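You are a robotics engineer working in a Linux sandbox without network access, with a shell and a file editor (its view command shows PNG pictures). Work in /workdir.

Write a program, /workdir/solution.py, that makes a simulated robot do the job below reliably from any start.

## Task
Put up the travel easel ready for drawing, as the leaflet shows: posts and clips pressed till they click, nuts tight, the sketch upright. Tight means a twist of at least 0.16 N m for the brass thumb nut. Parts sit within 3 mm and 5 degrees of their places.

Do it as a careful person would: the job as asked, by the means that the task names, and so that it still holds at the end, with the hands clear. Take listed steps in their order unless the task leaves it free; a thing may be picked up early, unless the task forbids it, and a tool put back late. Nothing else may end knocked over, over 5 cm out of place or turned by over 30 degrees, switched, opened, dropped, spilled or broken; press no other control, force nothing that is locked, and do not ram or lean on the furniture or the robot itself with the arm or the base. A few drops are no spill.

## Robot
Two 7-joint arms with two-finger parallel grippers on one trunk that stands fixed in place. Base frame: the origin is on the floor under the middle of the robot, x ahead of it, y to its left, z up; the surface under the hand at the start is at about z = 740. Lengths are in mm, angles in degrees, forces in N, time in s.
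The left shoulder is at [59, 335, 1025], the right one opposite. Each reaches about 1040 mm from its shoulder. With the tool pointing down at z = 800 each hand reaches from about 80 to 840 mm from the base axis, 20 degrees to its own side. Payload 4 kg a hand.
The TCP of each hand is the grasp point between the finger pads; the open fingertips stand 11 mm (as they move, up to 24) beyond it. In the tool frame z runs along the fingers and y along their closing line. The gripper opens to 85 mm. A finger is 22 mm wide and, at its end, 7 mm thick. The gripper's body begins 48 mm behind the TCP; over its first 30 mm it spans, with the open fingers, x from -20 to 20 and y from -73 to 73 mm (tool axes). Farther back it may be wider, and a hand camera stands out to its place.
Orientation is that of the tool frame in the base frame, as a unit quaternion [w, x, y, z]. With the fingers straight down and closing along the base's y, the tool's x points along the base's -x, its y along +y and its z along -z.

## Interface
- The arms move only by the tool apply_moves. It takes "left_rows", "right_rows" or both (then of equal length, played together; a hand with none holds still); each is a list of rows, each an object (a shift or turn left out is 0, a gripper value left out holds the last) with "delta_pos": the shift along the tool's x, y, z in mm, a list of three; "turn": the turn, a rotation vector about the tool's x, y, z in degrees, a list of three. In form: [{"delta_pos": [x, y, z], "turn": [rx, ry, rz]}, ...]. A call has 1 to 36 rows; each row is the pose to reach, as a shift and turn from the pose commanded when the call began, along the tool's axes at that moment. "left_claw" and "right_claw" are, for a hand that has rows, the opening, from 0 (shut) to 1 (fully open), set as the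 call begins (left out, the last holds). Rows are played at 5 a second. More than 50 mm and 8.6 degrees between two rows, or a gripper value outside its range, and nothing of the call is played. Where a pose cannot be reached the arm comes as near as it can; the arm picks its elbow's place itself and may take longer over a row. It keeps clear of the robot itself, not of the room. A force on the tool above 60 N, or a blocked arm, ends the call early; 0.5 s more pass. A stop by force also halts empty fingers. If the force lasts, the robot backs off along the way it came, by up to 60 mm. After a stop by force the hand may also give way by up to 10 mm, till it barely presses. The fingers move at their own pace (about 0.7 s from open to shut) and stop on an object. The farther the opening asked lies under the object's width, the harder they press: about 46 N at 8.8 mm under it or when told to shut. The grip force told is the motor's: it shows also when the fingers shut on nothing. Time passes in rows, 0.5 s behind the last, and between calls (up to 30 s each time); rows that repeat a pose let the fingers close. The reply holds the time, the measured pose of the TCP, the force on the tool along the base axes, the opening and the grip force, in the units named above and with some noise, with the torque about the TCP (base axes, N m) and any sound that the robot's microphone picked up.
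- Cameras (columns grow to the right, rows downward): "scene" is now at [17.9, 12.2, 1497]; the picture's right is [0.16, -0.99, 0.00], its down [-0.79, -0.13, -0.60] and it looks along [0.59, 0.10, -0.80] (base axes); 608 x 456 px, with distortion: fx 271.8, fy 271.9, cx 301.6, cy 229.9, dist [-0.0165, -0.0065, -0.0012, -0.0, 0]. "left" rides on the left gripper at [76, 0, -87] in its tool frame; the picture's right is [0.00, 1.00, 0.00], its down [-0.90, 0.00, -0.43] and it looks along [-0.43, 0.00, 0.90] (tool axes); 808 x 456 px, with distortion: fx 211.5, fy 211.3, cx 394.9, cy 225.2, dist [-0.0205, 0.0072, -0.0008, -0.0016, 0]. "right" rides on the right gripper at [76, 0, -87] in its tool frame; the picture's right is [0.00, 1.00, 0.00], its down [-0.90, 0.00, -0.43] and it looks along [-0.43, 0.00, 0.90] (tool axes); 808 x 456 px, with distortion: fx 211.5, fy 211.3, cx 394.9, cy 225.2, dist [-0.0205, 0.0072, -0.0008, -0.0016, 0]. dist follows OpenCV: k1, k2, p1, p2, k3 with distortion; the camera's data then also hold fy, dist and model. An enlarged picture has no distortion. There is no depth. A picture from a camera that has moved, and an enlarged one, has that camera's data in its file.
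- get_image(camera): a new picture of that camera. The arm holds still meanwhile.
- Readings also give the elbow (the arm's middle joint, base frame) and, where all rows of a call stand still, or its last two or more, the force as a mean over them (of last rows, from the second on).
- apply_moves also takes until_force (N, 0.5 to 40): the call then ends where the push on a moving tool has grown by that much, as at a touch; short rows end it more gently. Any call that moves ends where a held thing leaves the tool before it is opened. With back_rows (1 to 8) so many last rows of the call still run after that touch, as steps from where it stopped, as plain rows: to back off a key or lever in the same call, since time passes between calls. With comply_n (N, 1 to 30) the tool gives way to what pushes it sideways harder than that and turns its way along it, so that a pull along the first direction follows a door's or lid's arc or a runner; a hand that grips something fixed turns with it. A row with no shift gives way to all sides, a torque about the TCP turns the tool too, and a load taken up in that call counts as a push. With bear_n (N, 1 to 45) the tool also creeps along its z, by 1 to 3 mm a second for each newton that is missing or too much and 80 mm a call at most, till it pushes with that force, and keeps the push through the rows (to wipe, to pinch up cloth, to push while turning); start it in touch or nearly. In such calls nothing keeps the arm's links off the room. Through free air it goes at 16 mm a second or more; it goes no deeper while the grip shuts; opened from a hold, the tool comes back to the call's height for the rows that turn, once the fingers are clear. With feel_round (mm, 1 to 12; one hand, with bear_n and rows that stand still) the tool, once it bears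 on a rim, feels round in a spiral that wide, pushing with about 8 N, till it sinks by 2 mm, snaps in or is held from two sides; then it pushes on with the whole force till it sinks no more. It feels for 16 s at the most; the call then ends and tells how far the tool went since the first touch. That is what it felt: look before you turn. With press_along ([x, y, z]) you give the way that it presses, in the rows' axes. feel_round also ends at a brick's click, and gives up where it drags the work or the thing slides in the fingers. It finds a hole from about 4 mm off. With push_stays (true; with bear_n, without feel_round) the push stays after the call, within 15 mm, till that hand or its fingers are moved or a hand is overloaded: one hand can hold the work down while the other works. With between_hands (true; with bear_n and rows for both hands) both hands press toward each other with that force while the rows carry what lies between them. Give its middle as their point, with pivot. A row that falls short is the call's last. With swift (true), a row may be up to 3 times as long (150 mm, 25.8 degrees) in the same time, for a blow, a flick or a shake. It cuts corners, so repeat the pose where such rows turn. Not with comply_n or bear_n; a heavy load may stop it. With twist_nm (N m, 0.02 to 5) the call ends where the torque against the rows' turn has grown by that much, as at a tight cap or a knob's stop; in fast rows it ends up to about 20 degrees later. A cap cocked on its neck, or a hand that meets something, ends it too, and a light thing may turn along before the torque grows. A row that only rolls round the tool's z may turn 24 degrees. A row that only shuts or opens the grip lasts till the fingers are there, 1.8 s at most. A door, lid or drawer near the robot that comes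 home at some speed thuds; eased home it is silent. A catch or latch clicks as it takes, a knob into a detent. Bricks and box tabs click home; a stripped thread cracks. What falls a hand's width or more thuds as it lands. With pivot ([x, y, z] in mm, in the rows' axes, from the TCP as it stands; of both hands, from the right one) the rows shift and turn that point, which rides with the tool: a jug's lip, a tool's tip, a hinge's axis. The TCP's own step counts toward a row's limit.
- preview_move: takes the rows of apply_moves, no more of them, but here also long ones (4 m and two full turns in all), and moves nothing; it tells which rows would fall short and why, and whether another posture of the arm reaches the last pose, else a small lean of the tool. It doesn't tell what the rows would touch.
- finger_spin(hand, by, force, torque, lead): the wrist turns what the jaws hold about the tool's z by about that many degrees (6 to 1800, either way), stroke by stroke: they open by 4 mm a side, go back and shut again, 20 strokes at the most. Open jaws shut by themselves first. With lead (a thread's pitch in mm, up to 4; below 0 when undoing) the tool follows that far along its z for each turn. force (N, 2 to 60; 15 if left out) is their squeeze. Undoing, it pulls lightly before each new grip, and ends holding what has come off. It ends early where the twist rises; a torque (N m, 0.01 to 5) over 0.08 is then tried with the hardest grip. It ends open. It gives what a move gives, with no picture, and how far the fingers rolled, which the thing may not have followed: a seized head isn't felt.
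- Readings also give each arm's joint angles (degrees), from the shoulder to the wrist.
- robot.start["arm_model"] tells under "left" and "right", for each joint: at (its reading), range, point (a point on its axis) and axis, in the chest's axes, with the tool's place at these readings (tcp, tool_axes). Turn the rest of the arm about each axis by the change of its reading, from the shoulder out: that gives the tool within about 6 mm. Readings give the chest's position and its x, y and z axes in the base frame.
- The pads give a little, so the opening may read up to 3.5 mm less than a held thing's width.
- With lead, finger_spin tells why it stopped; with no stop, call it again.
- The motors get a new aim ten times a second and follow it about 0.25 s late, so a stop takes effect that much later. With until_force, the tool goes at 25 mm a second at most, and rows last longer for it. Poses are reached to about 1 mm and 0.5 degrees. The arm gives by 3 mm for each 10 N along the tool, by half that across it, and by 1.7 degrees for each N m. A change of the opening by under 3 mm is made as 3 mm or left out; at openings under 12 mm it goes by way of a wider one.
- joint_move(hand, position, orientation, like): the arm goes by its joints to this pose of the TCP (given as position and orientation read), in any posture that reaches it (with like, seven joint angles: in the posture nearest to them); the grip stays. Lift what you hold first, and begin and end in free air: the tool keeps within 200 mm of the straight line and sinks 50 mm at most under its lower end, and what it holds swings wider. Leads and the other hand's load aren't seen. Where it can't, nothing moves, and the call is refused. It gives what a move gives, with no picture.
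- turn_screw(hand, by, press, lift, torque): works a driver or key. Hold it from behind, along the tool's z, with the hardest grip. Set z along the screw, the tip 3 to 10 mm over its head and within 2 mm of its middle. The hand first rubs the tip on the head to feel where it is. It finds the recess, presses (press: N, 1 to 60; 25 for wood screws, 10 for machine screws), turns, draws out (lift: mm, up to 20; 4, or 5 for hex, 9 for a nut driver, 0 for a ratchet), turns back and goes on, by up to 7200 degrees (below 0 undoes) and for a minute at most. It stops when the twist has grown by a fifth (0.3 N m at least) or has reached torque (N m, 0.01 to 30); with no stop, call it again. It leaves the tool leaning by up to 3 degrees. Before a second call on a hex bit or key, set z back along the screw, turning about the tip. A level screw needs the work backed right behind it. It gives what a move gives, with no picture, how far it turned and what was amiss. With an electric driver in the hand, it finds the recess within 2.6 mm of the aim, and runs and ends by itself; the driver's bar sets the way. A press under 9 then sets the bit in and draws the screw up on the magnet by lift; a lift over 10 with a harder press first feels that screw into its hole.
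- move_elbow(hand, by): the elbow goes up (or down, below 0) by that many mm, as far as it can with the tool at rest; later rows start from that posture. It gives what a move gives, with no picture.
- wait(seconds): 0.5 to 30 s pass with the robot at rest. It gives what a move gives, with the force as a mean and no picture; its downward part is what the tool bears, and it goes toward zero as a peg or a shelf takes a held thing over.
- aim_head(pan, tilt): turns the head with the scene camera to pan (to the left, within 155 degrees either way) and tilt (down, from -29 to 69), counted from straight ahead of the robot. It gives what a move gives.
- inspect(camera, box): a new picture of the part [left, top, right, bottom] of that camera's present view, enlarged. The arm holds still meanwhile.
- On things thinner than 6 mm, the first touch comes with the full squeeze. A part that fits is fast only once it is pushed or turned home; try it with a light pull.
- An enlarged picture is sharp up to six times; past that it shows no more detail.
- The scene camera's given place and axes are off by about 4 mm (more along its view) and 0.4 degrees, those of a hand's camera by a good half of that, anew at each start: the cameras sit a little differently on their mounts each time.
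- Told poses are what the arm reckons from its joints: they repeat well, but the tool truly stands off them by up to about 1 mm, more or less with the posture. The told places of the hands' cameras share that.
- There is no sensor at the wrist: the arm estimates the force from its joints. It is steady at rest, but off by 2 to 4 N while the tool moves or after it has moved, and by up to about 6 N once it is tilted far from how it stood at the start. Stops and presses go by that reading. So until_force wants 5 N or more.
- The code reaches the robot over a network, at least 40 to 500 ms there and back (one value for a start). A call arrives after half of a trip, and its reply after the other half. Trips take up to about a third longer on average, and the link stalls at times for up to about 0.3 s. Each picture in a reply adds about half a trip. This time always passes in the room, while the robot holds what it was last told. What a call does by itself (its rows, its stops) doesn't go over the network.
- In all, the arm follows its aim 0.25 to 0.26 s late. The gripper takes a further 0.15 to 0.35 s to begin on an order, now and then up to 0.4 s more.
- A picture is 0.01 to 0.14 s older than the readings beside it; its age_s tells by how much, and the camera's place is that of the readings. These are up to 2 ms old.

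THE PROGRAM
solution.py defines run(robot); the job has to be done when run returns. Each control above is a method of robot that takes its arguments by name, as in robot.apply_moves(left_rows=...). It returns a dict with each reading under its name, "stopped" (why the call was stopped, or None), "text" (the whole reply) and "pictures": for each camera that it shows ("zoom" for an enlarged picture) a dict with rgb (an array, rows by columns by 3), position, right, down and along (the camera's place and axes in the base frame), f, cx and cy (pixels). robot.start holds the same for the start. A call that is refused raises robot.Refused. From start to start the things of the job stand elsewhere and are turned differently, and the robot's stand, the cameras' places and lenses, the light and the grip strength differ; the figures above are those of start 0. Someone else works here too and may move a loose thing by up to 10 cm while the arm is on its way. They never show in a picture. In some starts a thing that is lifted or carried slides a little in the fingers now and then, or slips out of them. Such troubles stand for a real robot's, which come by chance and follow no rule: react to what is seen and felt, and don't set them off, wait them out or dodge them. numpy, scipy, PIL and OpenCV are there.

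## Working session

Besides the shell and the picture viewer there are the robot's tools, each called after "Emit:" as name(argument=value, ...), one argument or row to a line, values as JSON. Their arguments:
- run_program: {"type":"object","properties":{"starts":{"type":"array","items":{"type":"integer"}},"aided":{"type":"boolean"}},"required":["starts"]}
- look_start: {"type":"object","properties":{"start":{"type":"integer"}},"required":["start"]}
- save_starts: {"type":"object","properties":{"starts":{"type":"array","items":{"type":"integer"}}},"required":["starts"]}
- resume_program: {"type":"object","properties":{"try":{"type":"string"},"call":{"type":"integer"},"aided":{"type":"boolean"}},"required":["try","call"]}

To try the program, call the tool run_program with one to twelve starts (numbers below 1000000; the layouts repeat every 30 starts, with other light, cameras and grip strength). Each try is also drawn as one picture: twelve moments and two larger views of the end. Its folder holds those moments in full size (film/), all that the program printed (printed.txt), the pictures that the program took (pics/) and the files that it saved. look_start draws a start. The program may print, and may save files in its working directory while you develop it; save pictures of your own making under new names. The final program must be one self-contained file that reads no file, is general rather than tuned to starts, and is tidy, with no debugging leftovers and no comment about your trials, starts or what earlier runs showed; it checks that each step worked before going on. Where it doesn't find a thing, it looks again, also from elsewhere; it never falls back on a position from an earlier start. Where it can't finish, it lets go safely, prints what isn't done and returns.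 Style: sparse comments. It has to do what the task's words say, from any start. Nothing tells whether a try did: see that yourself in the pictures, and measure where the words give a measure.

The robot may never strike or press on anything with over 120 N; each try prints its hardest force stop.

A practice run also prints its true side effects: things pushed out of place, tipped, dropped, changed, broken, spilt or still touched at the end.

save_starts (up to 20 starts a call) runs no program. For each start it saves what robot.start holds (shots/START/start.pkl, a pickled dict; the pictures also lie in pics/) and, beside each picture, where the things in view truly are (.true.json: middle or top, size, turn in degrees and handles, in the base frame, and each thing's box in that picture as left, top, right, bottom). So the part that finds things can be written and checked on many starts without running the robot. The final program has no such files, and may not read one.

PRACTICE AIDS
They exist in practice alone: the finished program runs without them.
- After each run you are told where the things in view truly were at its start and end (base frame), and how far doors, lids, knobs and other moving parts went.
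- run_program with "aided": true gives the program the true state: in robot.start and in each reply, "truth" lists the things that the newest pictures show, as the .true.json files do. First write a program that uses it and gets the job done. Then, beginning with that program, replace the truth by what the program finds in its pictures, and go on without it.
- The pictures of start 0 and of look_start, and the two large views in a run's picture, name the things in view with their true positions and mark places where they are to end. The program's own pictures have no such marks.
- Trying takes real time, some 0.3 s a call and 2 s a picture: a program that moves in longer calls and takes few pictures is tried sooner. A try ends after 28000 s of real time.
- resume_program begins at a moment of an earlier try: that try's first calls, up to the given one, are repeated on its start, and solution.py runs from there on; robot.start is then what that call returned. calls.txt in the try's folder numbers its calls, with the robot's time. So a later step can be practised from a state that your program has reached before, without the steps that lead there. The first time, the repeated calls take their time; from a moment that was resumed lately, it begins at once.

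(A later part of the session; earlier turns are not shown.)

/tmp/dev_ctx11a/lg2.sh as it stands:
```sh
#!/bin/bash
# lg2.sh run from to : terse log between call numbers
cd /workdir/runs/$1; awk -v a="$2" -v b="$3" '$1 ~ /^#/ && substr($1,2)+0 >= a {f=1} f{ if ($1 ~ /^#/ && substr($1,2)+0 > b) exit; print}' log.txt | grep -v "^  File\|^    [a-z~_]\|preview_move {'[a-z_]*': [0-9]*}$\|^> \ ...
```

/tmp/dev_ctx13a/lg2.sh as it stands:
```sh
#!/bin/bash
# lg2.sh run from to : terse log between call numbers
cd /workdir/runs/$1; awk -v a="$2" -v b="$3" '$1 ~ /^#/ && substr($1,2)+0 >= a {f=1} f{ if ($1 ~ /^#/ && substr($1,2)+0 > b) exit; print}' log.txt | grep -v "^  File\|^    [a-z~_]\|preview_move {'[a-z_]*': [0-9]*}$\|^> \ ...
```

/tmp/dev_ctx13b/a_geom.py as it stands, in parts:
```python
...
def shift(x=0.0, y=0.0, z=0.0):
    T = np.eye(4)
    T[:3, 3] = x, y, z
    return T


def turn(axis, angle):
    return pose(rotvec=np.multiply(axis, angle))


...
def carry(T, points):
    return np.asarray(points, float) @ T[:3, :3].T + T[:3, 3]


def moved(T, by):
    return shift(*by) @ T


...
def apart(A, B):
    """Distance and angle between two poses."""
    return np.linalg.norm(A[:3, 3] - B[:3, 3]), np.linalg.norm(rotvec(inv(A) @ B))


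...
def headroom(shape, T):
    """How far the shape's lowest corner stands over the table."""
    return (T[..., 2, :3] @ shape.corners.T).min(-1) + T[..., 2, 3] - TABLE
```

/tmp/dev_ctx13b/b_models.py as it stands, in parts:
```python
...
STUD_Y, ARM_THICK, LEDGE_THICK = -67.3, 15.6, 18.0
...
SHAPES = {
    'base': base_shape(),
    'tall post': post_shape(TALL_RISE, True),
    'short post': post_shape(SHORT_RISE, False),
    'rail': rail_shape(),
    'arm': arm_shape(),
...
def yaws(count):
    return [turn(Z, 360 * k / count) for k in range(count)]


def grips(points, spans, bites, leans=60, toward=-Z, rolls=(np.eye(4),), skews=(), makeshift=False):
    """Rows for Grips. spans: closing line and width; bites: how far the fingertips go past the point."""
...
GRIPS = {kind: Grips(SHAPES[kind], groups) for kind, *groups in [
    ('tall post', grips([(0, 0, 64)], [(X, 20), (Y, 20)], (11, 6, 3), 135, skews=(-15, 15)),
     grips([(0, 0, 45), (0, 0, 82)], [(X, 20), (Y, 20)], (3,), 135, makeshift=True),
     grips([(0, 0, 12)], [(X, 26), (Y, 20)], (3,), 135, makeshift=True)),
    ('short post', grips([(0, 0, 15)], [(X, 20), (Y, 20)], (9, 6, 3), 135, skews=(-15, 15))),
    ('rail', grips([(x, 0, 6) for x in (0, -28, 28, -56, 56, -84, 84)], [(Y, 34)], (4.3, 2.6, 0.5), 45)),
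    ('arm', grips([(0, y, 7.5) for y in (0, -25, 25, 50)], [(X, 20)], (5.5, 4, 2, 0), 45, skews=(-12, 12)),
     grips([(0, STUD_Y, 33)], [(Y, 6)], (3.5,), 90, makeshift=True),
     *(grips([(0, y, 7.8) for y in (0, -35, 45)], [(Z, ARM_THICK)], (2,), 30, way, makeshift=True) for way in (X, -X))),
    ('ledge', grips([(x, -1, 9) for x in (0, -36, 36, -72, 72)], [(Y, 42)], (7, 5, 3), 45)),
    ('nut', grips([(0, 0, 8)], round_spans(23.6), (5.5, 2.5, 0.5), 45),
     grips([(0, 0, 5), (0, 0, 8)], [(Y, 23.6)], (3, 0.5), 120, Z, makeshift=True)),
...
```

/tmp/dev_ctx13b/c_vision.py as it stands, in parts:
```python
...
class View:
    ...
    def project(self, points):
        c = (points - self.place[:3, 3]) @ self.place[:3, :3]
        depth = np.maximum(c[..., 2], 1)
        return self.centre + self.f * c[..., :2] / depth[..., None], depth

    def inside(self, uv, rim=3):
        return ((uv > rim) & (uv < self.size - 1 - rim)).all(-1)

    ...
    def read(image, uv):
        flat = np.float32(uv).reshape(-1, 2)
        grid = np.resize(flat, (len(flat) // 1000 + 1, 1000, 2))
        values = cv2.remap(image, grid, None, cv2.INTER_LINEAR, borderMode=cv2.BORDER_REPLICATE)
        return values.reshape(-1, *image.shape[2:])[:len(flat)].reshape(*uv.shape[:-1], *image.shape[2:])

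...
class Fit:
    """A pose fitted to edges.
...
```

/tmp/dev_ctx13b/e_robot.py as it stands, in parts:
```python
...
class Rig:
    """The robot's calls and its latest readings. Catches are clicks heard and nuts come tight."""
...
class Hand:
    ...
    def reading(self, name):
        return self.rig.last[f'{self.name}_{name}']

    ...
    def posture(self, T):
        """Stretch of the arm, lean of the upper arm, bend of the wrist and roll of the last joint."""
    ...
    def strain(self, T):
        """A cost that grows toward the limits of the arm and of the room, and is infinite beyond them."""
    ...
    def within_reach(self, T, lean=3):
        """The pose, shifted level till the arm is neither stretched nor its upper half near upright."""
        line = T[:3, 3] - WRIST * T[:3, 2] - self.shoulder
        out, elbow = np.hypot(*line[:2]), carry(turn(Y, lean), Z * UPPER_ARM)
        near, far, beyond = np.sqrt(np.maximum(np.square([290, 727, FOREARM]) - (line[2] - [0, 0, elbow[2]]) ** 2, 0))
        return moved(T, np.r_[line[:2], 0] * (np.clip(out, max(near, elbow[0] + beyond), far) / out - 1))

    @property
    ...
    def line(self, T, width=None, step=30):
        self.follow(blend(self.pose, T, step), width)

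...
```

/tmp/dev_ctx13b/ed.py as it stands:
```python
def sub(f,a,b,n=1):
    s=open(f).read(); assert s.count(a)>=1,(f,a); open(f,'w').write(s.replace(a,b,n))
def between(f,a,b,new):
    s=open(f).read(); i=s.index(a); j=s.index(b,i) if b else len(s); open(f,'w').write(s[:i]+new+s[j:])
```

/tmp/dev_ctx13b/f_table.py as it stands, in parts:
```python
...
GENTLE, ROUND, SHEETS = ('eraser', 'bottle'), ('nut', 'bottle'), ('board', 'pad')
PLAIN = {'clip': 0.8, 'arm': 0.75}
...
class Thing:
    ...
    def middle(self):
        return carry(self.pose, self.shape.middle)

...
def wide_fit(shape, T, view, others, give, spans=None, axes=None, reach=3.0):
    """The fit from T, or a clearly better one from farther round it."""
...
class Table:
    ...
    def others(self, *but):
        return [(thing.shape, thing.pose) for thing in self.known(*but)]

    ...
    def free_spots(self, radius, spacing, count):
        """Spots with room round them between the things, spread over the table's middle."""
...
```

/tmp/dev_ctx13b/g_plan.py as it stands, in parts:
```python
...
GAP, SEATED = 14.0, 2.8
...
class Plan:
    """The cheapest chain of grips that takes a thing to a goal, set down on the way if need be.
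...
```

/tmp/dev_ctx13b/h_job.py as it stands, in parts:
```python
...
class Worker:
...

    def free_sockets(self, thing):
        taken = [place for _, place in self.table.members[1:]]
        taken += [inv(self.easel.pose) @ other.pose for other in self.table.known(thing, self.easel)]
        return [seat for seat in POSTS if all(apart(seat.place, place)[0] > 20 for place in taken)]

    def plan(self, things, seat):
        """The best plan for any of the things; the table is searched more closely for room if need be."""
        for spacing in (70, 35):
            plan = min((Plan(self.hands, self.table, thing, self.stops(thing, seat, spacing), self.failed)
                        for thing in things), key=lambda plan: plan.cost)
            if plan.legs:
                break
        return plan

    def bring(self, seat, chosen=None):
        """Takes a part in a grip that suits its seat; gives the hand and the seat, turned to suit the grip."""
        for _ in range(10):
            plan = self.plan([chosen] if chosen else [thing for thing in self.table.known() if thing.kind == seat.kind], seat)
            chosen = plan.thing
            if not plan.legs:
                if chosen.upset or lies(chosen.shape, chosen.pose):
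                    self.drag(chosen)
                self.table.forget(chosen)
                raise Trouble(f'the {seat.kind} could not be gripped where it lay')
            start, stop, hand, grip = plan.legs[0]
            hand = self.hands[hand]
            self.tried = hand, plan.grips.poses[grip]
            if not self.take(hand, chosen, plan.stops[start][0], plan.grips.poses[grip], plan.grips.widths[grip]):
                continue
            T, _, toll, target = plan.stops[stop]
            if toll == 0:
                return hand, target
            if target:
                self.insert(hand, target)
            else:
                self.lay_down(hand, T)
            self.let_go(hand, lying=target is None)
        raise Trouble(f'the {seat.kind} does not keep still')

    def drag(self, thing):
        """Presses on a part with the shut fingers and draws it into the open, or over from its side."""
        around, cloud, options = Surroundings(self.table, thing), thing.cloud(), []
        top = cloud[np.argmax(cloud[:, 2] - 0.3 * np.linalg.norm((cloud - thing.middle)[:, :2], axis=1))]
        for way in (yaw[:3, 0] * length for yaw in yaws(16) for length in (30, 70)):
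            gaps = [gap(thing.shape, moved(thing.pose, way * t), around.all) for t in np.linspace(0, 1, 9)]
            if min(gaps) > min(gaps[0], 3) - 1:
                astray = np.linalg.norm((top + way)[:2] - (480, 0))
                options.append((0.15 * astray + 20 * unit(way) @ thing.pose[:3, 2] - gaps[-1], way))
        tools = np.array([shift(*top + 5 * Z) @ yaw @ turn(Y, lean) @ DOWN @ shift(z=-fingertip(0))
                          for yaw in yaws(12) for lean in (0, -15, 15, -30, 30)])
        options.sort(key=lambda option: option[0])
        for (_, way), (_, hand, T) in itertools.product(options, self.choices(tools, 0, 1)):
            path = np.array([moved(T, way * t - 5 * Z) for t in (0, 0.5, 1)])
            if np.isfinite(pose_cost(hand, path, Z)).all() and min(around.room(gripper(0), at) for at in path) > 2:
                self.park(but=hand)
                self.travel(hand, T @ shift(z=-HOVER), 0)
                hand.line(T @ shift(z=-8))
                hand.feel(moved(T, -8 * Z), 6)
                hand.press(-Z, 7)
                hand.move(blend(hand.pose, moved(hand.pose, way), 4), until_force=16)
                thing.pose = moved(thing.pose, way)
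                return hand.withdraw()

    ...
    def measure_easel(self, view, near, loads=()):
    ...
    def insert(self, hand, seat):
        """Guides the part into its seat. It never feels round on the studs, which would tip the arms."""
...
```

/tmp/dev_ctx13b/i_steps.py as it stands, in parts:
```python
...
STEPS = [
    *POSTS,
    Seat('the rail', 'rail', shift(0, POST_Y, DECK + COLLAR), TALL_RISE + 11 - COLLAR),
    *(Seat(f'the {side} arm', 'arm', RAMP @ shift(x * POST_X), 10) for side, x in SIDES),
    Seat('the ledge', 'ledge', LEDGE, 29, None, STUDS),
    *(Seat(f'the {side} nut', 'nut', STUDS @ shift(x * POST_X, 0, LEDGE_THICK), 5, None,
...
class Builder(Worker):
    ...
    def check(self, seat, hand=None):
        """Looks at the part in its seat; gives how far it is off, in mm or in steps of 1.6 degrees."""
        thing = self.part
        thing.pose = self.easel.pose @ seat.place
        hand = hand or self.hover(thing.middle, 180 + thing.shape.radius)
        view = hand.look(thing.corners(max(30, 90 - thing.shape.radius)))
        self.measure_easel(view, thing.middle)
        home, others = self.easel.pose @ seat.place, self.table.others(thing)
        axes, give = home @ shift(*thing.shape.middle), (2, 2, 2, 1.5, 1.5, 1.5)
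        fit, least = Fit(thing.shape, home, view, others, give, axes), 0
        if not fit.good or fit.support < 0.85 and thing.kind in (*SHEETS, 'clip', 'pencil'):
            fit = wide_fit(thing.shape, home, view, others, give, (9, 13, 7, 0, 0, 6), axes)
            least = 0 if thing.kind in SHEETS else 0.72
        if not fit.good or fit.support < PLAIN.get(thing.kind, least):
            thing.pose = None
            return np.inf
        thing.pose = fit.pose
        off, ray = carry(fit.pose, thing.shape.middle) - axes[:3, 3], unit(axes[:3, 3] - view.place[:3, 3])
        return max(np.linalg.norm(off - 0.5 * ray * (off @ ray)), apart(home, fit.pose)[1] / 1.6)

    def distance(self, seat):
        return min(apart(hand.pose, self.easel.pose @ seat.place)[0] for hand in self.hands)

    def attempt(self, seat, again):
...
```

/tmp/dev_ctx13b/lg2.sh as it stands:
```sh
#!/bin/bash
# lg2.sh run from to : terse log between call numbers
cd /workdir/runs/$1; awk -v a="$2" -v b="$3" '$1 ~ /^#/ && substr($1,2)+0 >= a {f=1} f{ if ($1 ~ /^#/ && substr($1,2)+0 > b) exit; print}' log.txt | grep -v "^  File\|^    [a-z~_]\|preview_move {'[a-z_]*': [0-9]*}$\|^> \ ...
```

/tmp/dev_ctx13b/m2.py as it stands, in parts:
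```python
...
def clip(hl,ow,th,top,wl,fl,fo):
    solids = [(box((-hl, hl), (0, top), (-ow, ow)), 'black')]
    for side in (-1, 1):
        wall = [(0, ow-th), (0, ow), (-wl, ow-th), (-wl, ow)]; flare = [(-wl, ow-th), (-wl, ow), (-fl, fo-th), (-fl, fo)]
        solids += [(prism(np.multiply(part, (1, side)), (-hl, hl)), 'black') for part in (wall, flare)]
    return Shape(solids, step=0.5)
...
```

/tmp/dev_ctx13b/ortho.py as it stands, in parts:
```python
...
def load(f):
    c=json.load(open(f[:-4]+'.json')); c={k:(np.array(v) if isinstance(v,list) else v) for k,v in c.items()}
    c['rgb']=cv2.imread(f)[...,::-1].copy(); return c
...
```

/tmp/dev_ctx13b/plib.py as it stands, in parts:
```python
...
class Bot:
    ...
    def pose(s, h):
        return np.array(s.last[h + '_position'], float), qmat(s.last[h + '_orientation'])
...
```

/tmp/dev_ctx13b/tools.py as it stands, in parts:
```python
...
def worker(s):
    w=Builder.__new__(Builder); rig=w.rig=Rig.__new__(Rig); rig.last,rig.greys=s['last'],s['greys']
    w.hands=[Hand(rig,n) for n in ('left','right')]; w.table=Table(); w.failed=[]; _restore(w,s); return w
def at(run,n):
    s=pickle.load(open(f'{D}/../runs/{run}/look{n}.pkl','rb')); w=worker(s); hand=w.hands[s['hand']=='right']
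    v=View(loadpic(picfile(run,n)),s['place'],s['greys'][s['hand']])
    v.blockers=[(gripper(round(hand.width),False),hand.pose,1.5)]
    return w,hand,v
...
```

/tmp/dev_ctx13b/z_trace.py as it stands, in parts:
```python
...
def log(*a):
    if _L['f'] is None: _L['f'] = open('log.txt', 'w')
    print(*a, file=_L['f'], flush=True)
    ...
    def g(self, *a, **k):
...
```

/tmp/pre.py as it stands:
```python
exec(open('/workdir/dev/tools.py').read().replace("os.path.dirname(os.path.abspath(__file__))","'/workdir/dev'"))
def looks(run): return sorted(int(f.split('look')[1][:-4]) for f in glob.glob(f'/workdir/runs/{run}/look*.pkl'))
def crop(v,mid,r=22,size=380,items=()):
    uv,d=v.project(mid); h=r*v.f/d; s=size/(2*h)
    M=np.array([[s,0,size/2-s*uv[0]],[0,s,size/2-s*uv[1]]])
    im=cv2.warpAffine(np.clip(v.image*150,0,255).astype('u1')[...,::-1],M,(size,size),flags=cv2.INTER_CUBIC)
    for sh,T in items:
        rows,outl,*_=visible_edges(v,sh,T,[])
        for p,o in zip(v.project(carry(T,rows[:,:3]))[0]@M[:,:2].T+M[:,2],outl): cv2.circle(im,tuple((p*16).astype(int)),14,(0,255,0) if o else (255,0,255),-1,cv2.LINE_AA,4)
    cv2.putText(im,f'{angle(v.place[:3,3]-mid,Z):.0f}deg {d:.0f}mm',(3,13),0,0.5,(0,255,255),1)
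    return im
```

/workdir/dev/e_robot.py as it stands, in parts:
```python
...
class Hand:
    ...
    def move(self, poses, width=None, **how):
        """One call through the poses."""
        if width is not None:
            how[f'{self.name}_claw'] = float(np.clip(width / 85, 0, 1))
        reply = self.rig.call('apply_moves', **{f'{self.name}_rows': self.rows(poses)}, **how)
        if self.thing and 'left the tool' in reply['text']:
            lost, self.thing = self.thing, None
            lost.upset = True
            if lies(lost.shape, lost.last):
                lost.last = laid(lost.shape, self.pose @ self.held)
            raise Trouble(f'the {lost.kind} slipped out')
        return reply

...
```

```bash
cd /workdir/dev; cat > /tmp/t_b.py <<'EOF'
exec(open('/tmp/pre.py').read())
R=[]
for run in sorted(glob.glob('/workdir/runs/033_start*')):
    for f in glob.glob(run+'/look*.pkl'):
        s=pickle.load(open(f,'rb')); rig=Rig.__new__(Rig); rig.last=s['last']; h=Hand(rig,s['hand'])
        st,lean,bend,roll=h.posture(h.pose); j=h.reading('joint angles')
        R.append((st,bend,j[5],j[3],j[2],float(h.strain(h.pose)),int(run[-3:]),int(f.split('look')[1][:-4])))
R=np.array(R)
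print(len(R))
for r in R[np.argsort(-R[:,2])][:40]: print(r.round(1))
EOF
python /tmp/t_b.py
```

```text
802
[715.5 117.5 117.3  28.1  10.2   inf 194.  790. ]
[716.4 117.9 117.3  27.2  -4.    inf 194.  793. ]
[715.7 117.6 117.3  27.2  -3.9   inf 194.  796. ]
[706.8 116.1 115.5  32.9  -7.8   inf 194.  801. ]
[692.3 109.8 104.5  42.3  20.9   2.1 196.   92. ]
[680.8 100.7 100.3  45.5  -3.2   0.2 194.  349. ]
[663.7 100.5 100.1  52.3  -2.5   0.2 195.  357. ]
[654.2 100.8  98.5  56.9   7.8   0.2 194.  165. ]
[671.9  98.4  98.3  48.8  -1.4   0.1 194.  783. ]
[708.9  98.1  98.2  33.1  17.8   0.8 189.  315. ]
[719.   97.8  97.2  26.9  15.3   1.4 189.  309. ]
[699.9  96.8  96.5  36.8 -12.2   0.4 191.  379. ]
[571.8  79.3  96.3  79.1 -38.6   0.  196.  269. ]
[686.4  92.6  96.2  44.8  39.4   0.  193.  384. ]
[658.9  96.3  96.1  53.6  -3.    0.  194.  357. ]
[631.7  95.5  95.1  62.8  -3.6   0.  195.  318. ]
[651.1 103.3  94.7  58.7  42.2   1.2 191.  127. ]
[656.4  94.9  94.5  54.9  -2.6   0.  195.  351. ]
[649.7  93.9  94.   56.6  -3.2   0.  190.  405. ]
[650.7  93.9  93.7  56.6 -22.    0.  193.  283. ]
[706.   94.   93.5  33.6 -12.1   0.6 191.  373. ]
[615.2  95.3  93.1  68.8   8.9   0.  195.  140. ]
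[647.3  93.4  93.1  57.8 -22.4   0.  193.  299. ]
[632.8  99.8  93.1  64.1  22.3   1.  193.  109. ]
[649.5  99.6  93.1  58.4  20.6   0.7 196.   85. ]
[649.3  93.1  92.8  57.   -1.5   0.  194.  787. ]
[686.4  93.1  92.7  43.3 -11.7   0.  193.  340. ]
[683.9  92.8  92.5  45.    9.8   0.  187.  332. ]
[691.3  89.3  92.5  42.7  38.    0.1 193.  378. ]
[661.3  93.8  92.2  52.5 -24.8   0.  190.  317. ]
[650.1  92.4  91.8  56.9 -12.    0.  187.  309. ]
[632.2  92.   91.7  62.5  -3.9   0.  195.  312. ]
[656.   90.9  90.8  54.6  -2.9   0.  194.  351. ]
[655.9  92.3  90.7  54.3 -22.5   0.  190.  333. ]
[539.1  82.   90.7  85.5 -84.2   inf 191.    2. ]
[694.1  90.8  90.6  40.4   9.8   0.2 187.  326. ]
[562.   82.8  89.5  80.3 -72.2   inf 187.    2. ]
[693.5  89.9  89.5  40.1  -9.6   0.2 193.  334. ]
[665.5  90.9  88.9  51.1 -28.2   0.  196.  333. ]
[610.7  91.2  88.9  70.    7.6   0.  194.  158. ]
```

```bash
cd /workdir/dev; cat > /tmp/t_c.py <<'EOF'
exec(open('/tmp/pre.py').read())
import re as _re
out=[]
for rd in sorted(glob.glob('/workdir/runs/03[0-3]_start*')):
    run=os.path.basename(rd); L=open(rd+'/log.txt').read().splitlines(); LK=looks(run)
    last=0; step=None
    for i,l in enumerate(L):
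        m=_re.match(r'\s+#(\d+) ',l)
        if m: last=int(m[1])
        m=_re.match(r'\s+check the (left clip|right clip|pad) off (\S+)',l)
        if m:
            c=[n for n in LK if n>last]
            if not c: continue
            out.append((run,c[0],m[1],float(m[2])))
print(len(out))
def tryfit(w,v,seat,skip):
    home=w.easel.pose@seat.place; sh=SHAPES['clip']
    axes=home@shift(*sh.middle); others=w.table.others(*skip); give=(2,2,2,1.5,1.5,1.5)
    if not v.inside(v.project(carry(home,sh.corners))[0]).all(): return None
    a=Fit(sh,home,v,others,give,axes)
    b=wide_fit(sh,home,v,others,give,(9,13,7,0,0,6),axes)
    rel=w.easel.pose@seat.release
    c=Fit(sh,rel,v,others,(2,2,2,4,2,2),rel@shift(*sh.middle))
    return [(round(f.support,2),round(f.tint,2),round(float(np.linalg.norm(carry(f.pose,sh.middle)-axes[:3,3])),1),round(float(apart(f.pose,home)[1]))) for f in (a,b,c)]
for run,n,what,off in out:
    try: w,hand,v=at(run,n)
    except Exception as e: continue
    kind='pad' if what=='pad' else 'clip'
    seat0=next(s for s in STEPS if s.name=='the '+what)
    ts=[t for t in w.table.things if t.kind==kind and t.pose is not None]
    t=min(ts,key=lambda t:apart(t.pose,w.easel.pose@seat0.place)[0])
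    try: w.measure_easel(v,t.middle)
    except Trouble: continue
    t.pose=w.easel.pose@seat0.place
    for seat in STEPS[12:14]:
        full=seat.name=='the '+what
        if what=='right clip' and not full: continue
        r=tryfit(w,v,seat,[t] if full else [])
        if r: print('FULL ' if full else 'EMPTY',run,n,what,off,*[tuple(map(float,x)) for x in r],flush=True)
EOF
timeout 570 python /tmp/t_c.py > /tmp/t_c.out; grep -c FULL /tmp/t_c.out; grep -c EMPTY /tmp/t_c.out; grep EMPTY /tmp/t_c.out | awk '{print}' | python3 -c "
import sys,re
R=[]
for l in sys.stdin:
    t=[eval(x) for x in re.findall(r'\([^)]*\)',l)]
    R.append((max(a*b for a,b,*_ in t),l.strip()))
for s,l in sorted(R)[-8:]: print(round(s,2),l)
"; grep FULL /tmp/t_c.out | python3 -c "
import sys,re
R=[]
for l in sys.stdin:
    t=[eval(x) for x in re.findall(r'\([^)]*\)',l)]
    R.append((t[1][0]*t[1][1],l.strip()))
for s,l in sorted(R)[:25]: print(round(s,2),l)
"
```

```text
135
75
0.05 EMPTY 033_start189 298 pad 0.4 (0.17, 0.0, 0.9, 1.0) (0.17, 0.0, 0.9, 1.0) (0.25, 0.19, 8.4, 3.0)
0.06 EMPTY 031_start170 307 pad 1.2 (0.1, 0.09, 0.6, 0.0) (0.1, 0.09, 0.6, 0.0) (0.16, 0.39, 9.1, 2.0)
0.07 EMPTY 032_start179 309 pad 0.8 (0.12, 0.01, 0.9, 0.0) (0.12, 0.01, 0.9, 0.0) (0.31, 0.23, 9.1, 1.0)
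0.08 EMPTY 033_start196 339 pad 0.3 (0.15, 0.06, 1.1, 0.0) (0.15, 0.06, 1.1, 0.0) (0.21, 0.36, 9.7, 1.0)
0.09 EMPTY 033_start189 298 pad 0.4 (0.14, 0.14, 0.6, 1.0) (0.14, 0.14, 0.6, 1.0) (0.19, 0.45, 10.2, 1.0)
0.12 EMPTY 033_start190 339 pad 0.7 (0.11, 0.04, 0.6, 0.0) (0.75, 0.16, 9.5, 6.0) (0.14, 0.38, 10.6, 3.0)
0.15 EMPTY 033_start191 342 pad 0.5 (0.0, 0.38, 0.0, 0.0) (0.61, 0.25, 8.5, 6.0) (0.47, 0.26, 10.1, 1.0)
0.3 EMPTY 031_start172 290 pad 1.7 (0.06, 0.13, 2.3, 0.0) (0.36, 0.84, 26.3, 5.0) (0.04, 0.72, 10.3, 0.0)
0.01 FULL  031_start170 345 left clip inf (0.11, 0.06, 0.5, 1.0) (0.11, 0.06, 0.5, 1.0) (0.1, 0.36, 9.3, 2.0)
0.01 FULL  031_start172 377 right clip inf (0.21, 0.04, 2.2, 3.0) (0.21, 0.04, 2.2, 3.0) (0.04, 0.35, 8.4, 1.0)
0.69 FULL  033_start194 360 left clip inf (0.3, 0.81, 2.6, 0.0) (0.71, 0.97, 9.2, 2.0) (0.75, 0.97, 9.4, 4.0)
0.71 FULL  032_start180 358 right clip 7.4 (0.39, 0.89, 1.4, 0.0) (0.98, 0.72, 8.1, 1.0) (0.98, 0.71, 8.1, 2.0)
0.72 FULL  030_start160 421 right clip 7.5 (0.38, 0.89, 1.8, 0.0) (0.96, 0.75, 8.4, 1.0) (0.96, 0.74, 8.5, 2.0)
0.72 FULL  033_start194 357 left clip inf (0.23, 0.85, 1.7, 1.0) (0.77, 0.94, 12.0, 5.0) (1.0, 0.95, 9.6, 6.0)
0.75 FULL  032_start186 372 right clip 7.0 (0.18, 0.61, 1.7, 1.0) (0.76, 0.99, 7.4, 1.0) (0.99, 0.78, 10.1, 4.0)
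0.77 FULL  033_start190 436 right clip 9.4 (0.4, 0.86, 3.3, 0.0) (0.96, 0.8, 9.7, 2.0) (0.96, 0.96, 9.7, 4.0)
0.77 FULL  032_start179 449 right clip 8.2 (0.41, 0.88, 2.4, 0.0) (0.99, 0.78, 8.7, 2.0) (0.98, 0.77, 8.8, 3.0)
0.77 FULL  030_start158 503 left clip inf (0.5, 0.97, 2.1, 1.0) (0.84, 0.92, 15.1, 3.0) (0.91, 0.94, 9.1, 6.0)
0.81 FULL  033_start188 367 right clip 6.5 (0.19, 0.68, 2.2, 2.0) (0.96, 0.84, 9.1, 3.0) (0.99, 0.84, 9.2, 5.0)
0.81 FULL  031_start175 422 right clip 5.7 (0.62, 0.87, 5.8, 3.0) (0.99, 0.82, 9.4, 5.0) (0.98, 0.79, 9.2, 6.0)
0.82 FULL  033_start196 433 right clip 7.7 (0.41, 0.87, 1.3, 1.0) (0.94, 0.87, 8.6, 2.0) (0.94, 0.86, 8.7, 2.0)
0.83 FULL  031_start175 445 right clip 0.9 (0.92, 0.9, 0.8, 1.0) (0.92, 0.9, 0.8, 1.0) (0.68, 0.91, 9.5, 1.0)
0.83 FULL  030_start163 399 right clip 5.2 (0.13, 0.7, 1.5, 2.0) (0.97, 0.86, 7.3, 4.0) (0.98, 0.82, 9.3, 5.0)
0.84 FULL  030_start168 362 right clip 9.5 (0.14, 0.61, 0.2, 0.0) (0.94, 0.89, 10.7, 1.0) (0.98, 0.88, 8.9, 4.0)
0.84 FULL  030_start158 530 left clip 0.9 (0.91, 0.92, 0.2, 1.0) (0.91, 0.92, 0.2, 1.0) (0.72, 0.93, 10.4, 4.0)
0.84 FULL  032_start186 316 left clip 5.4 (0.33, 0.7, 1.7, 2.0) (0.99, 0.85, 7.0, 2.0) (1.0, 0.81, 8.7, 4.0)
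0.85 FULL  032_start186 339 left clip 1.0 (0.94, 0.9, 1.1, 1.0) (0.94, 0.9, 1.1, 1.0) (0.67, 0.9, 9.8, 1.0)
0.85 FULL  031_start173 382 left clip 0.9 (0.91, 0.93, 0.9, 1.0) (0.91, 0.93, 0.9, 1.0) (0.68, 0.95, 9.1, 2.0)
0.85 FULL  033_start195 318 left clip 5.3 (0.62, 0.99, 5.2, 3.0) (0.93, 0.91, 9.1, 3.0) (0.95, 0.93, 8.3, 5.0)
0.85 FULL  031_start169 376 right clip 6.7 (0.32, 0.71, 0.4, 1.0) (0.99, 0.86, 9.9, 3.0) (0.99, 0.86, 9.3, 5.0)
0.86 FULL  033_start188 351 left clip 1.2 (0.94, 0.91, 1.2, 1.0) (0.94, 0.91, 1.2, 1.0) (0.71, 0.91, 8.5, 7.0)
0.86 FULL  031_start169 400 right clip 0.9 (0.92, 0.93, 0.4, 1.0) (0.92, 0.93, 0.4, 1.0) (0.73, 0.96, 8.9, 3.0)
0.86 FULL  031_start176 417 right clip 0.8 (0.92, 0.93, 0.8, 1.0) (0.92, 0.93, 0.8, 1.0) (0.68, 0.95, 9.4, 1.0)
```

```bash
cd /workdir/runs; for r in 02[5-9]_* 03*_*; do s=$(grep -h "slipped out" $r/printed.txt 2>/dev/null | sed 's/.*: the //; s/ slipped out//' | tr '\n' ','); e=$(grep -h -o "The easel is ready\|Not done: the [a-z ]*" $r/printed.txt 2>/dev/null); echo "$r | $s | $e"; done | awk -F'|' '{ if ($2 != "  " || $3 !~ /ready/) print }'; ls -d 02[5-9]_* 03*_* | wc -l
```

```text
025_start23 | board,bottle, | The easel is ready
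025_start37 | eraser, | The easel is ready
025_start85 |  | Not done: the ledge
026_start31 |  | 
026_start32 |  | 
026_start33 |  | 
026_start34 |  | 
027_start31 | ledge #1224 [604 364 753] up[ 0  0 10] ok ['CRASH', 'OpenCV(4.12.0) /io/opencv/mo', ''], | 
027_start32 | ledge #43 [583 239 753] up[ 0  0 10] ok ['', 'CRASH', 'OpenCV(4.12.0) /io/opencv/mo'],nut #380 [ 737 -242  747] up[ 0  0 10] ok [' did not come between finger', ''], | 
027_start33 |  | 
027_start34 |  | 
028_start115 |  | Not done: the right nut
028_start120 |  | Not done: the left nut
028_start121 | clip, | Not done: the left clip
028_start124 | arm,pad, | Not done: the pad
029_start145 | short post,arm, | The easel is ready
029_start150 | bottle, | The easel is ready
029_start152 | arm,nut,bottle, | The easel is ready
030_start157 |  | Not done: the right short post
030_start158 | nut,nut, | The easel is ready
030_start159 |  | Not done: the ledge
030_start160 | pad, | The easel is ready
030_start162 |  | 
030_start165 | pencil, | The easel is ready
030_start166 |  | 
030_start167 | bottle, | The easel is ready
031_start170 | nut,clip, | Not done: the right clip
031_start172 | clip, | The easel is ready
031_start173 | pencil, | The easel is ready
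031_start174 | short post, | Not done: the left short post
032_start179 | board,clip, | The easel is ready
032_start181 | ledge, | The easel is ready
032_start182 | arm, | The easel is ready
032_start183 | nut, | The easel is ready
032_start185 | ledge, | The easel is ready
033_start192 | rail, | Not done: the rail
033_start193 | bottle, | The easel is ready
033_start194 | nut, | Not done: the left clip
033_start195 | bottle, | The easel is ready
033_start196 | nut,bottle, | The easel is ready
72
```

```bash
cd /workdir/dev; cp -r /workdir/dev /tmp/dev_ctx14a; cat ed.py; cat > /tmp/e1.py <<'EOF'
import sys; sys.path.insert(0,'/workdir/dev')
from ed import *
sub('e_robot.py', '''        """The pose, shifted level till the arm is neither stretched nor its upper half near upright."""''',
 '''        """The pose, shifted level till the arm is not stretched, upright at the shoulder or sharp at the wrist."""''')
sub('e_robot.py', '''        return moved(T, np.r_[line[:2], 0] * (np.clip(out, max(near, elbow[0] + beyond), far) / out - 1))
''', '''        way = np.r_[line[:2], 0] / out
        T = moved(T, way * (np.clip(out, max(near, elbow[0] + beyond), far) - out))
        return next((at for back in range(0, 130, 10) if self.posture(at := moved(T, -way * back))[2] < 113), T)
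''')
sub('b_models.py', '''[(Y, 34)], (4.3, 2.6, 0.5), 45)),
''', '''[(Y, 34)], (4.3, 2.6, 0.5), 45),
     grips([(x, 11, 6) for x in (0, -40, 40)], [(Z, 12)], (4, 0), 30, -Y, makeshift=True)),
''')
sub('b_models.py', '''[(Y, 42)], (7, 5, 3), 45)),
''', '''[(Y, 42)], (7, 5, 3), 45),
     grips([(x, 14, 9) for x in (0, -40, 40)], [(Z, LEDGE_THICK)], (4,), 30, -Y, makeshift=True),
     grips([(x, -19.5, 12.5) for x in (0, -40, 40)], [(Z, 25)], (9,), 30, Y, makeshift=True)),
''')
sub('h_job.py', '''    def free_sockets(self, thing):''', '''    def tipping_stops(self, thing, seat, spacing):
        """Where a bar that lies on its side may be let go aslant, so that it falls the right way up."""
        spots = self.table.free_spots(thing.shape.radius, spacing, 50000 // spacing ** 2)
        poses = [shift(*spot) @ yaw @ turn(X, roll) for spot, yaw, roll in itertools.product(spots, yaws(12), (-42, 42))]
        return [(moved(T, -Z * headroom(thing.shape, T)), Z * GAP, 0, None) for T in poses]

    def free_sockets(self, thing):''')
between('h_job.py', '''        for spacing in (70, 35):''', '''    def bring(''', '''        on_side = seat.kind in ('rail', 'ledge') and abs(things[0].pose[2, 2]) < 0.7
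        for stops, spacing in itertools.product((self.stops, self.tipping_stops)[:1 + on_side], (70, 35)):
            plan = min((Plan(self.hands, self.table, thing, stops(thing, seat, spacing), self.failed)
                        for thing in things), key=lambda plan: plan.cost)
            if plan.legs:
                break
        return plan

''')
sub('h_job.py', '''            if toll == 0:
                return hand, target''', '''            if target and toll == 0:
                return hand, target''')
sub('h_job.py', '''            if min(gaps) > min(gaps[0], 3) - 1:
                astray = np.linalg.norm((top + way)[:2] - (480, 0))
''', '''            astray, before = (np.linalg.norm(spot[:2] - (480, 0)) for spot in (top + way, top))
            if min(gaps) > min(gaps[0], 3) - 1 and astray < max(before, 200):
''')
sub('h_job.py', '''"""Presses on a part with the shut fingers and draws it into the open, or over from its side."""''','''"""Presses on a part with the shut fingers and draws it into the open, or over from its side."""''')
between('i_steps.py', '''        fit, least = Fit(thing.shape, home''', '''        thing.pose = fit.pose
        off, ray''', '''        fit, least = Fit(thing.shape, home, view, others, give, axes), 0
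        if not fit.good or fit.support < 0.85 and thing.kind in (*SHEETS, 'clip', 'pencil'):
            fit = wide_fit(thing.shape, home, view, others, give, (9, 13, 7, 0, 0, 6), axes)
            least = 0 if thing.kind in SHEETS else 0.72
        seen = fit.good and fit.support > PLAIN.get(thing.kind, least)
        if thing.kind == 'clip':
            half_on = self.easel.pose @ seat.release
            rival = Fit(thing.shape, half_on, view, others, (2, 2, 2, 4, 2, 2), half_on @ shift(*thing.shape.middle))
            fit = max(fit, rival, key=lambda fit: fit.support)
            seen = fit.score > 0.55
        if not seen:
            thing.pose = None
            return np.inf
''')
EOF
python /tmp/e1.py; sed -n '/def check/,/def distance/p' i_steps.py; sed -n '/def plan/,/def bring/p' h_job.py
```

```text
def sub(f,a,b,n=1):
    s=open(f).read(); assert s.count(a)>=1,(f,a); open(f,'w').write(s.replace(a,b,n))
def between(f,a,b,new):
    s=open(f).read(); i=s.index(a); j=s.index(b,i) if b else len(s); open(f,'w').write(s[:i]+new+s[j:])
    def check(self, seat, hand=None):
        """Looks at the part in its seat; gives how far it is off, in mm or in steps of 1.6 degrees."""
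        thing = self.part
        thing.pose = self.easel.pose @ seat.place
        hand = hand or self.hover(thing.middle, 180 + thing.shape.radius)
        view = hand.look(thing.corners(max(30, 90 - thing.shape.radius)))
        self.measure_easel(view, thing.middle)
        home, others = self.easel.pose @ seat.place, self.table.others(thing)
        axes, give = home @ shift(*thing.shape.middle), (2, 2, 2, 1.5, 1.5, 1.5)
        fit, least = Fit(thing.shape, home, view, others, give, axes), 0
        if not fit.good or fit.support < 0.85 and thing.kind in (*SHEETS, 'clip', 'pencil'):
            fit = wide_fit(thing.shape, home, view, others, give, (9, 13, 7, 0, 0, 6), axes)
            least = 0 if thing.kind in SHEETS else 0.72
        seen = fit.good and fit.support > PLAIN.get(thing.kind, least)
        if thing.kind == 'clip':
            half_on = self.easel.pose @ seat.release
            rival = Fit(thing.shape, half_on, view, others, (2, 2, 2, 4, 2, 2), half_on @ shift(*thing.shape.middle))
            fit = max(fit, rival, key=lambda fit: fit.support)
            seen = fit.score > 0.55
        if not seen:
            thing.pose = None
            return np.inf
        thing.pose = fit.pose
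        off, ray = carry(fit.pose, thing.shape.middle) - axes[:3, 3], unit(axes[:3, 3] - view.place[:3, 3])
        return max(np.linalg.norm(off - 0.5 * ray * (off @ ray)), apart(home, fit.pose)[1] / 1.6)

    def distance(self, seat):
    def plan(self, things, seat):
        """The best plan for any of the things; the table is searched more closely for room if need be."""
        on_side = seat.kind in ('rail', 'ledge') and abs(things[0].pose[2, 2]) < 0.7
        for stops, spacing in itertools.product((self.stops, self.tipping_stops)[:1 + on_side], (70, 35)):
            plan = min((Plan(self.hands, self.table, thing, stops(thing, seat, spacing), self.failed)
                        for thing in things), key=lambda plan: plan.cost)
            if plan.legs:
                break
        return plan

    def bring(self, seat, chosen=None):
```

```bash
cd /workdir/dev; sed -i 's/fit = max(fit, rival, key=lambda fit: fit.support)/fit = max(fit, rival, key=lambda fit: fit.score)/' i_steps.py; grep -n "plan rail" ../runs/033_start192/log.txt | head; cat > /tmp/t192.py <<'EOF'
exec(open('/tmp/pre.py').read())
import time
run='033_start192'
print({k:len(g.poses) for k,g in GRIPS.items()})
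for n in looks(run):
    s=pickle.load(open(f'../runs/{run}/look{n}.pkl','rb')); w=worker(s)
    r=next((t for t in w.table.things if t.kind=='rail'),None)
    if r is None or r.pose is None or abs(r.pose[2,2])>0.7: continue
    t0=time.time(); p=w.plan([r],STEPS[4])
    print(n,r.middle.round(),r.pose[2,:3].round(1),p.cost,[(s,e,h,p.grips.leans[g],p.stops[e][0][:3,3].round(),p.stops[e][0][2,:3].round(2)) for s,e,h,g in p.legs],round(time.time()-t0,1))
EOF
python /tmp/t192.py
```

```text
281:   plan rail at [533. 342. 746.] up [  0   0 100] cost 0.6 0.2s [(0, 1, 'L', 0, 0.3, 0.3)]
319:   plan rail at [553. 332. 757.] up [  0 100   0] cost inf 0.3s []
320:   plan rail at [553. 332. 757.] up [  0 100   0] cost inf 1.1s []
341:   plan rail at [526. 321. 757.] up [  0 100   0] cost inf 0.3s []
342:   plan rail at [526. 321. 757.] up [  0 100   0] cost inf 1.1s []
363:   plan rail at [458. 321. 757.] up [  0 100   0] cost inf 0.3s []
364:   plan rail at [458. 321. 757.] up [  0 100   0] cost inf 1.1s []
388:   plan rail at [430. 307. 757.] up [  0 100   0] cost inf 0.3s []
389:   plan rail at [430. 307. 757.] up [  0 100   0] cost inf 1.4s []
417:   plan rail at [361. 307. 757.] up [  0 100   0] cost inf 0.3s []
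{'tall post': 484, 'short post': 328, 'rail': 334, 'arm': 490, 'ledge': 252, 'nut': 388, 'board': 12, 'pad': 14, 'clip': 402, 'eraser': 274, 'bottle': 284, 'pencil': 980}
182 [554. 331. 757.] [0. 1. 0.] 3.7844682 [(np.int64(0), np.int64(83), np.int64(0), np.int64(15), array([710., 175., 751.]), array([0.  , 0.67, 0.74]))] 2.6
183 [554. 331. 757.] [0. 1. 0.] 3.7844682 [(np.int64(0), np.int64(83), np.int64(0), np.int64(15), array([710., 175., 751.]), array([0.  , 0.67, 0.74]))] 2.1
203 [526. 320. 757.] [0. 1. 0.] 3.6871533 [(np.int64(2), np.int64(59), np.int64(0), np.int64(0), array([710., 100., 751.]), array([0.  , 0.67, 0.74]))] 2.1
204 [526. 320. 757.] [0. 1. 0.] 3.6871533 [(np.int64(2), np.int64(59), np.int64(0), np.int64(0), array([710., 100., 751.]), array([0.  , 0.67, 0.74]))] 2.1
224 [458. 320. 757.] [0. 1. 0.] 3.6871533 [(np.int64(2), np.int64(59), np.int64(0), np.int64(0), array([710., 100., 751.]), array([0.  , 0.67, 0.74]))] 2.1
225 [458. 320. 757.] [0. 1. 0.] 3.6871533 [(np.int64(2), np.int64(59), np.int64(0), np.int64(0), array([710., 100., 751.]), array([0.  , 0.67, 0.74]))] 2.1
248 [431. 308. 757.] [0. 1. 0.] 3.6871533 [(np.int64(2), np.int64(59), np.int64(0), np.int64(0), array([710., 100., 751.]), array([0.  , 0.67, 0.74]))] 2.1
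249 [431. 308. 757.] [0. 1. 0.] 3.6871533 [(np.int64(2), np.int64(59), np.int64(0), np.int64(0), array([710., 100., 751.]), array([0.  , 0.67, 0.74]))] 2.1
275 [362. 308. 757.] [0. 1. 0.] 3.915072 [(np.int64(2), np.int64(59), np.int64(0), np.int64(0), array([710., 100., 751.]), array([0.  , 0.67, 0.74]))] 2.1
276 [362. 308. 757.] [0. 1. 0.] 3.915072 [(np.int64(2), np.int64(59), np.int64(0), np.int64(0), array([710., 100., 751.]), array([0.  , 0.67, 0.74]))] 2.1
300 [390. 310. 757.] [0. 1. 0.] 3.6888437 [(np.int64(2), np.int64(59), np.int64(0), np.int64(0), array([710., 100., 751.]), array([0.  , 0.67, 0.74]))] 2.0
301 [390. 310. 757.] [0. 1. 0.] 3.6888437 [(np.int64(2), np.int64(59), np.int64(0), np.int64(0), array([710., 100., 751.]), array([0.  , 0.67, 0.74]))] 2.1
324 [368. 306. 757.] [0. 1. 0.] 3.8317456 [(np.int64(2), np.int64(59), np.int64(0), np.int64(0), array([710., 100., 751.]), array([0.  , 0.67, 0.74]))] 2.1
325 [368. 306. 757.] [0. 1. 0.] 3.8317456 [(np.int64(2), np.int64(59), np.int64(0), np.int64(0), array([710., 100., 751.]), array([0.  , 0.67, 0.74]))] 2.1
```

```bash
cd /workdir/dev; cat build.py; ./lg2.sh 033_start192 160 186 200 | head -50
```

```text
"""build.py final | dev [until] [run_dir first]"""
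import sys, os, pickle, base64, zlib, glob
D=os.path.dirname(os.path.abspath(__file__))
src=''.join(open(f).read() for f in sorted(glob.glob(D+'/[a-j]_*.py')))
if sys.argv[1]!='final':
    until=int(sys.argv[2]) if len(sys.argv)>2 else 99
    resume,first='',0
    if len(sys.argv)>3:
        first=int(sys.argv[4]); raw=open(f'{D}/../runs/{sys.argv[3]}/state{first}.pkl','rb').read()
        resume=base64.b64encode(zlib.compress(raw)).decode(); print('resume', sys.argv[3], 'call', pickle.loads(raw)['n'])
    src+=f"\nUNTIL, FIRST, RESUME = {until}, {first}, {resume!r}\n"+open(D+'/z_trace.py').read()
    if os.path.exists(D+'/y_extra.py'): src+=open(D+'/y_extra.py').read()
compile(src,'solution.py','exec')
open(D+'/../solution.py','w').write(src); print(len(src.splitlines()),'lines')
#160 {L11, claw: 1.0} p[561.0,344.6,835.8] F[-1.9,-0.2,-1.7] w85.1 g0.0
#162 {L5, claw: 0.52} p[559.9,344.3,797.1] F[-0.6,0.6,-2.2] w44.4 g0.1
#163 {L13, until_force: 9} p[560.3,344.8,765.1] F[0.4,-0.8,-2.6] w44.4 g0.0
feel left -0.0
#164 {L1, claw: 0.0} p[560.4,344.8,765.2] F[0.4,-0.5,-1.1] w34.0 g39.8
#165 {L5} p[560.4,345.4,800.0] F[-0.4,2.1,-2.6] w34.0 g40.1
fits 1.00/0.90
took True [-28.   -0.1  25.3] r[-179.9   -0.3    0.4]
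#167 {L20} p[569.5,316.1,932.3] F[0.0,0.1,-0.9] w0.0 g32.6 STOP  6 (left hand): the held thing left the tool;  | stopped in row 6 (left hand): the held thing left the tool; 
! insert: the rail slipped out
! attempt: the rail slipped out
> attempt the rail 
#169 {L13, claw: 1.0} p[625.5,107.3,996.1] F[-0.3,0.8,-2.4] w85.1 g0.1
fits 0.89/0.92 0.89/0.92 0.51/0.87 0.50/0.88 0.89/0.92 0.35/0.86
easel [558.  161.  740.4] r[  0.1   0.1 -89. ]
fits 0.89/0.92 0.89/0.92 0.51/0.87 0.50/0.88 0.89/0.92 0.35/0.86 0.17/0.55 0.17/0.55 0.34/0.52 0.38/0.51 0.30/0.53 0.40/0.50 0.39/0.51
check the rail off inf [-0.9 -0.  -0.5  0.1 -0.6 -0. ] 0.39 0.51
> find_lost 
> survey 
> send_home left
#172 {L15, claw: 1.0} p[401.4,570.8,1029.8] F[-1.3,-0.7,-2.9] w85.1 g0.0
#173 aim_head {pan: 4, tilt: 53}
#181 {L15, claw: 1.0} p[552.9,272.2,970.7] F[-0.9,0.4,-4.1] w85.1 g0.0
plan rail at [553. 332. 757.] up [  0 100   0] cost inf 0.3s []
plan rail at [553. 332. 757.] up [  0 100   0] cost inf 1.1s []
> drag rail
#185 {L21, claw: 0.0} p[552.1,332.8,873.4] F[-1.4,0.2,-1.2] w0.0 g20.7
#186 {L4} p[552.7,331.7,811.0] F[-0.2,0.6,-1.8] w0.0 g21.0
```

```bash
cd /workdir/dev; mkdir -p ../runs/tmp192; cp ../runs/033_start192/look183.pkl ../runs/tmp192/state4.pkl; python build.py dev 5 tmp192 4; sed -n 180,186p ../runs/033_start192/calls.txt
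```

```text
resume tmp192 call 183
2215 lines
180 351.0 s preview_move
181 354.7 s apply_moves
182 354.9 s inspect
183 355.3 s inspect
184 357.9 s preview_move
185 362.8 s apply_moves
186 364.3 s apply_moves
```

Emit:
resume_program(
  try="033_start192",
  call=183,
)

```text
start 192: the program ran to its end; ended at 428 s after 33 calls; force stops 0; side effects: none; picture: runs/034_start192/film.png
truly, at the start (base frame, mm): travel easel base middle [558.0, 123.0, 751.0], turned -89.0 degrees; easel cross rail middle [533.0, 340.0, 746.0], turned 7.0 degrees; sloping easel arm middle [585.0, -97.0, 762.0], turned -87.0 degrees; sloping easel arm middle [577.0, -142.0, 762.0], turned -87.0 degrees; easel ledge middle [616.0, 415.0, 752.0], turned 1.0 degrees; notched plywood board middle [675.0, 561.0, 824.0], turned -15.0 degrees; spiral drawing pad middle [660.0, 509.0, 820.0], turned -15.0 degrees; green drafting pencil middle [427.0, 136.0, 756.0], turned -91.0 degrees; blue gum eraser middle [366.0, -84.0, 753.0], turned 31.0 degrees; sealed sepia bottle middle [492.0, -299.0, 776.0], turned -162.0 degrees; short easel post middle [574.0, -340.0, 750.0], turned -159.0 degrees; short easel post middle [707.0, 67.0, 750.0], turned 51.0 degrees; tall easel post middle [580.0, -212.0, 804.0], turned -4.0 degrees; tall easel post middle [628.0, -215.0, 804.0], turned -94.0 degrees; brass thumb nut middle [401.0, -220.0, 746.0], turned 28.0 degrees; brass thumb nut middle [424.0, -117.0, 746.0], turned -71.0 degrees
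truly, at the end (base frame, mm): travel easel base middle [558.0, 123.0, 751.0], turned -89.0 degrees; easel cross rail middle [626.0, 160.0, 798.0], turned 91.0 degrees; sloping easel arm middle [585.0, -97.0, 762.0], turned -87.0 degrees; sloping easel arm middle [577.0, -142.0, 762.0], turned -87.0 degrees; easel ledge middle [616.0, 415.0, 752.0], turned 1.0 degrees; notched plywood board middle [675.0, 561.0, 824.0], turned -15.0 degrees; spiral drawing pad middle [660.0, 509.0, 820.0], turned -15.0 degrees; green drafting pencil middle [427.0, 136.0, 756.0], turned -91.0 degrees; blue gum eraser middle [366.0, -84.0, 753.0], turned 31.0 degrees; sealed sepia bottle middle [492.0, -299.0, 776.0], turned -162.0 degrees; short easel post middle [488.0, 273.0, 774.0], turned -89.0 degrees; short easel post middle [491.0, 43.0, 774.0], turned -89.0 degrees; tall easel post middle [624.0, 275.0, 806.0], turned -89.0 degrees; tall easel post middle [627.0, 45.0, 806.0], turned -89.0 degrees; brass thumb nut middle [401.0, -220.0, 746.0], turned 28.0 degrees; brass thumb nut middle [424.0, -117.0, 746.0], turned -71.0 degrees
on easel: 5, calls 216, real 217 s
```

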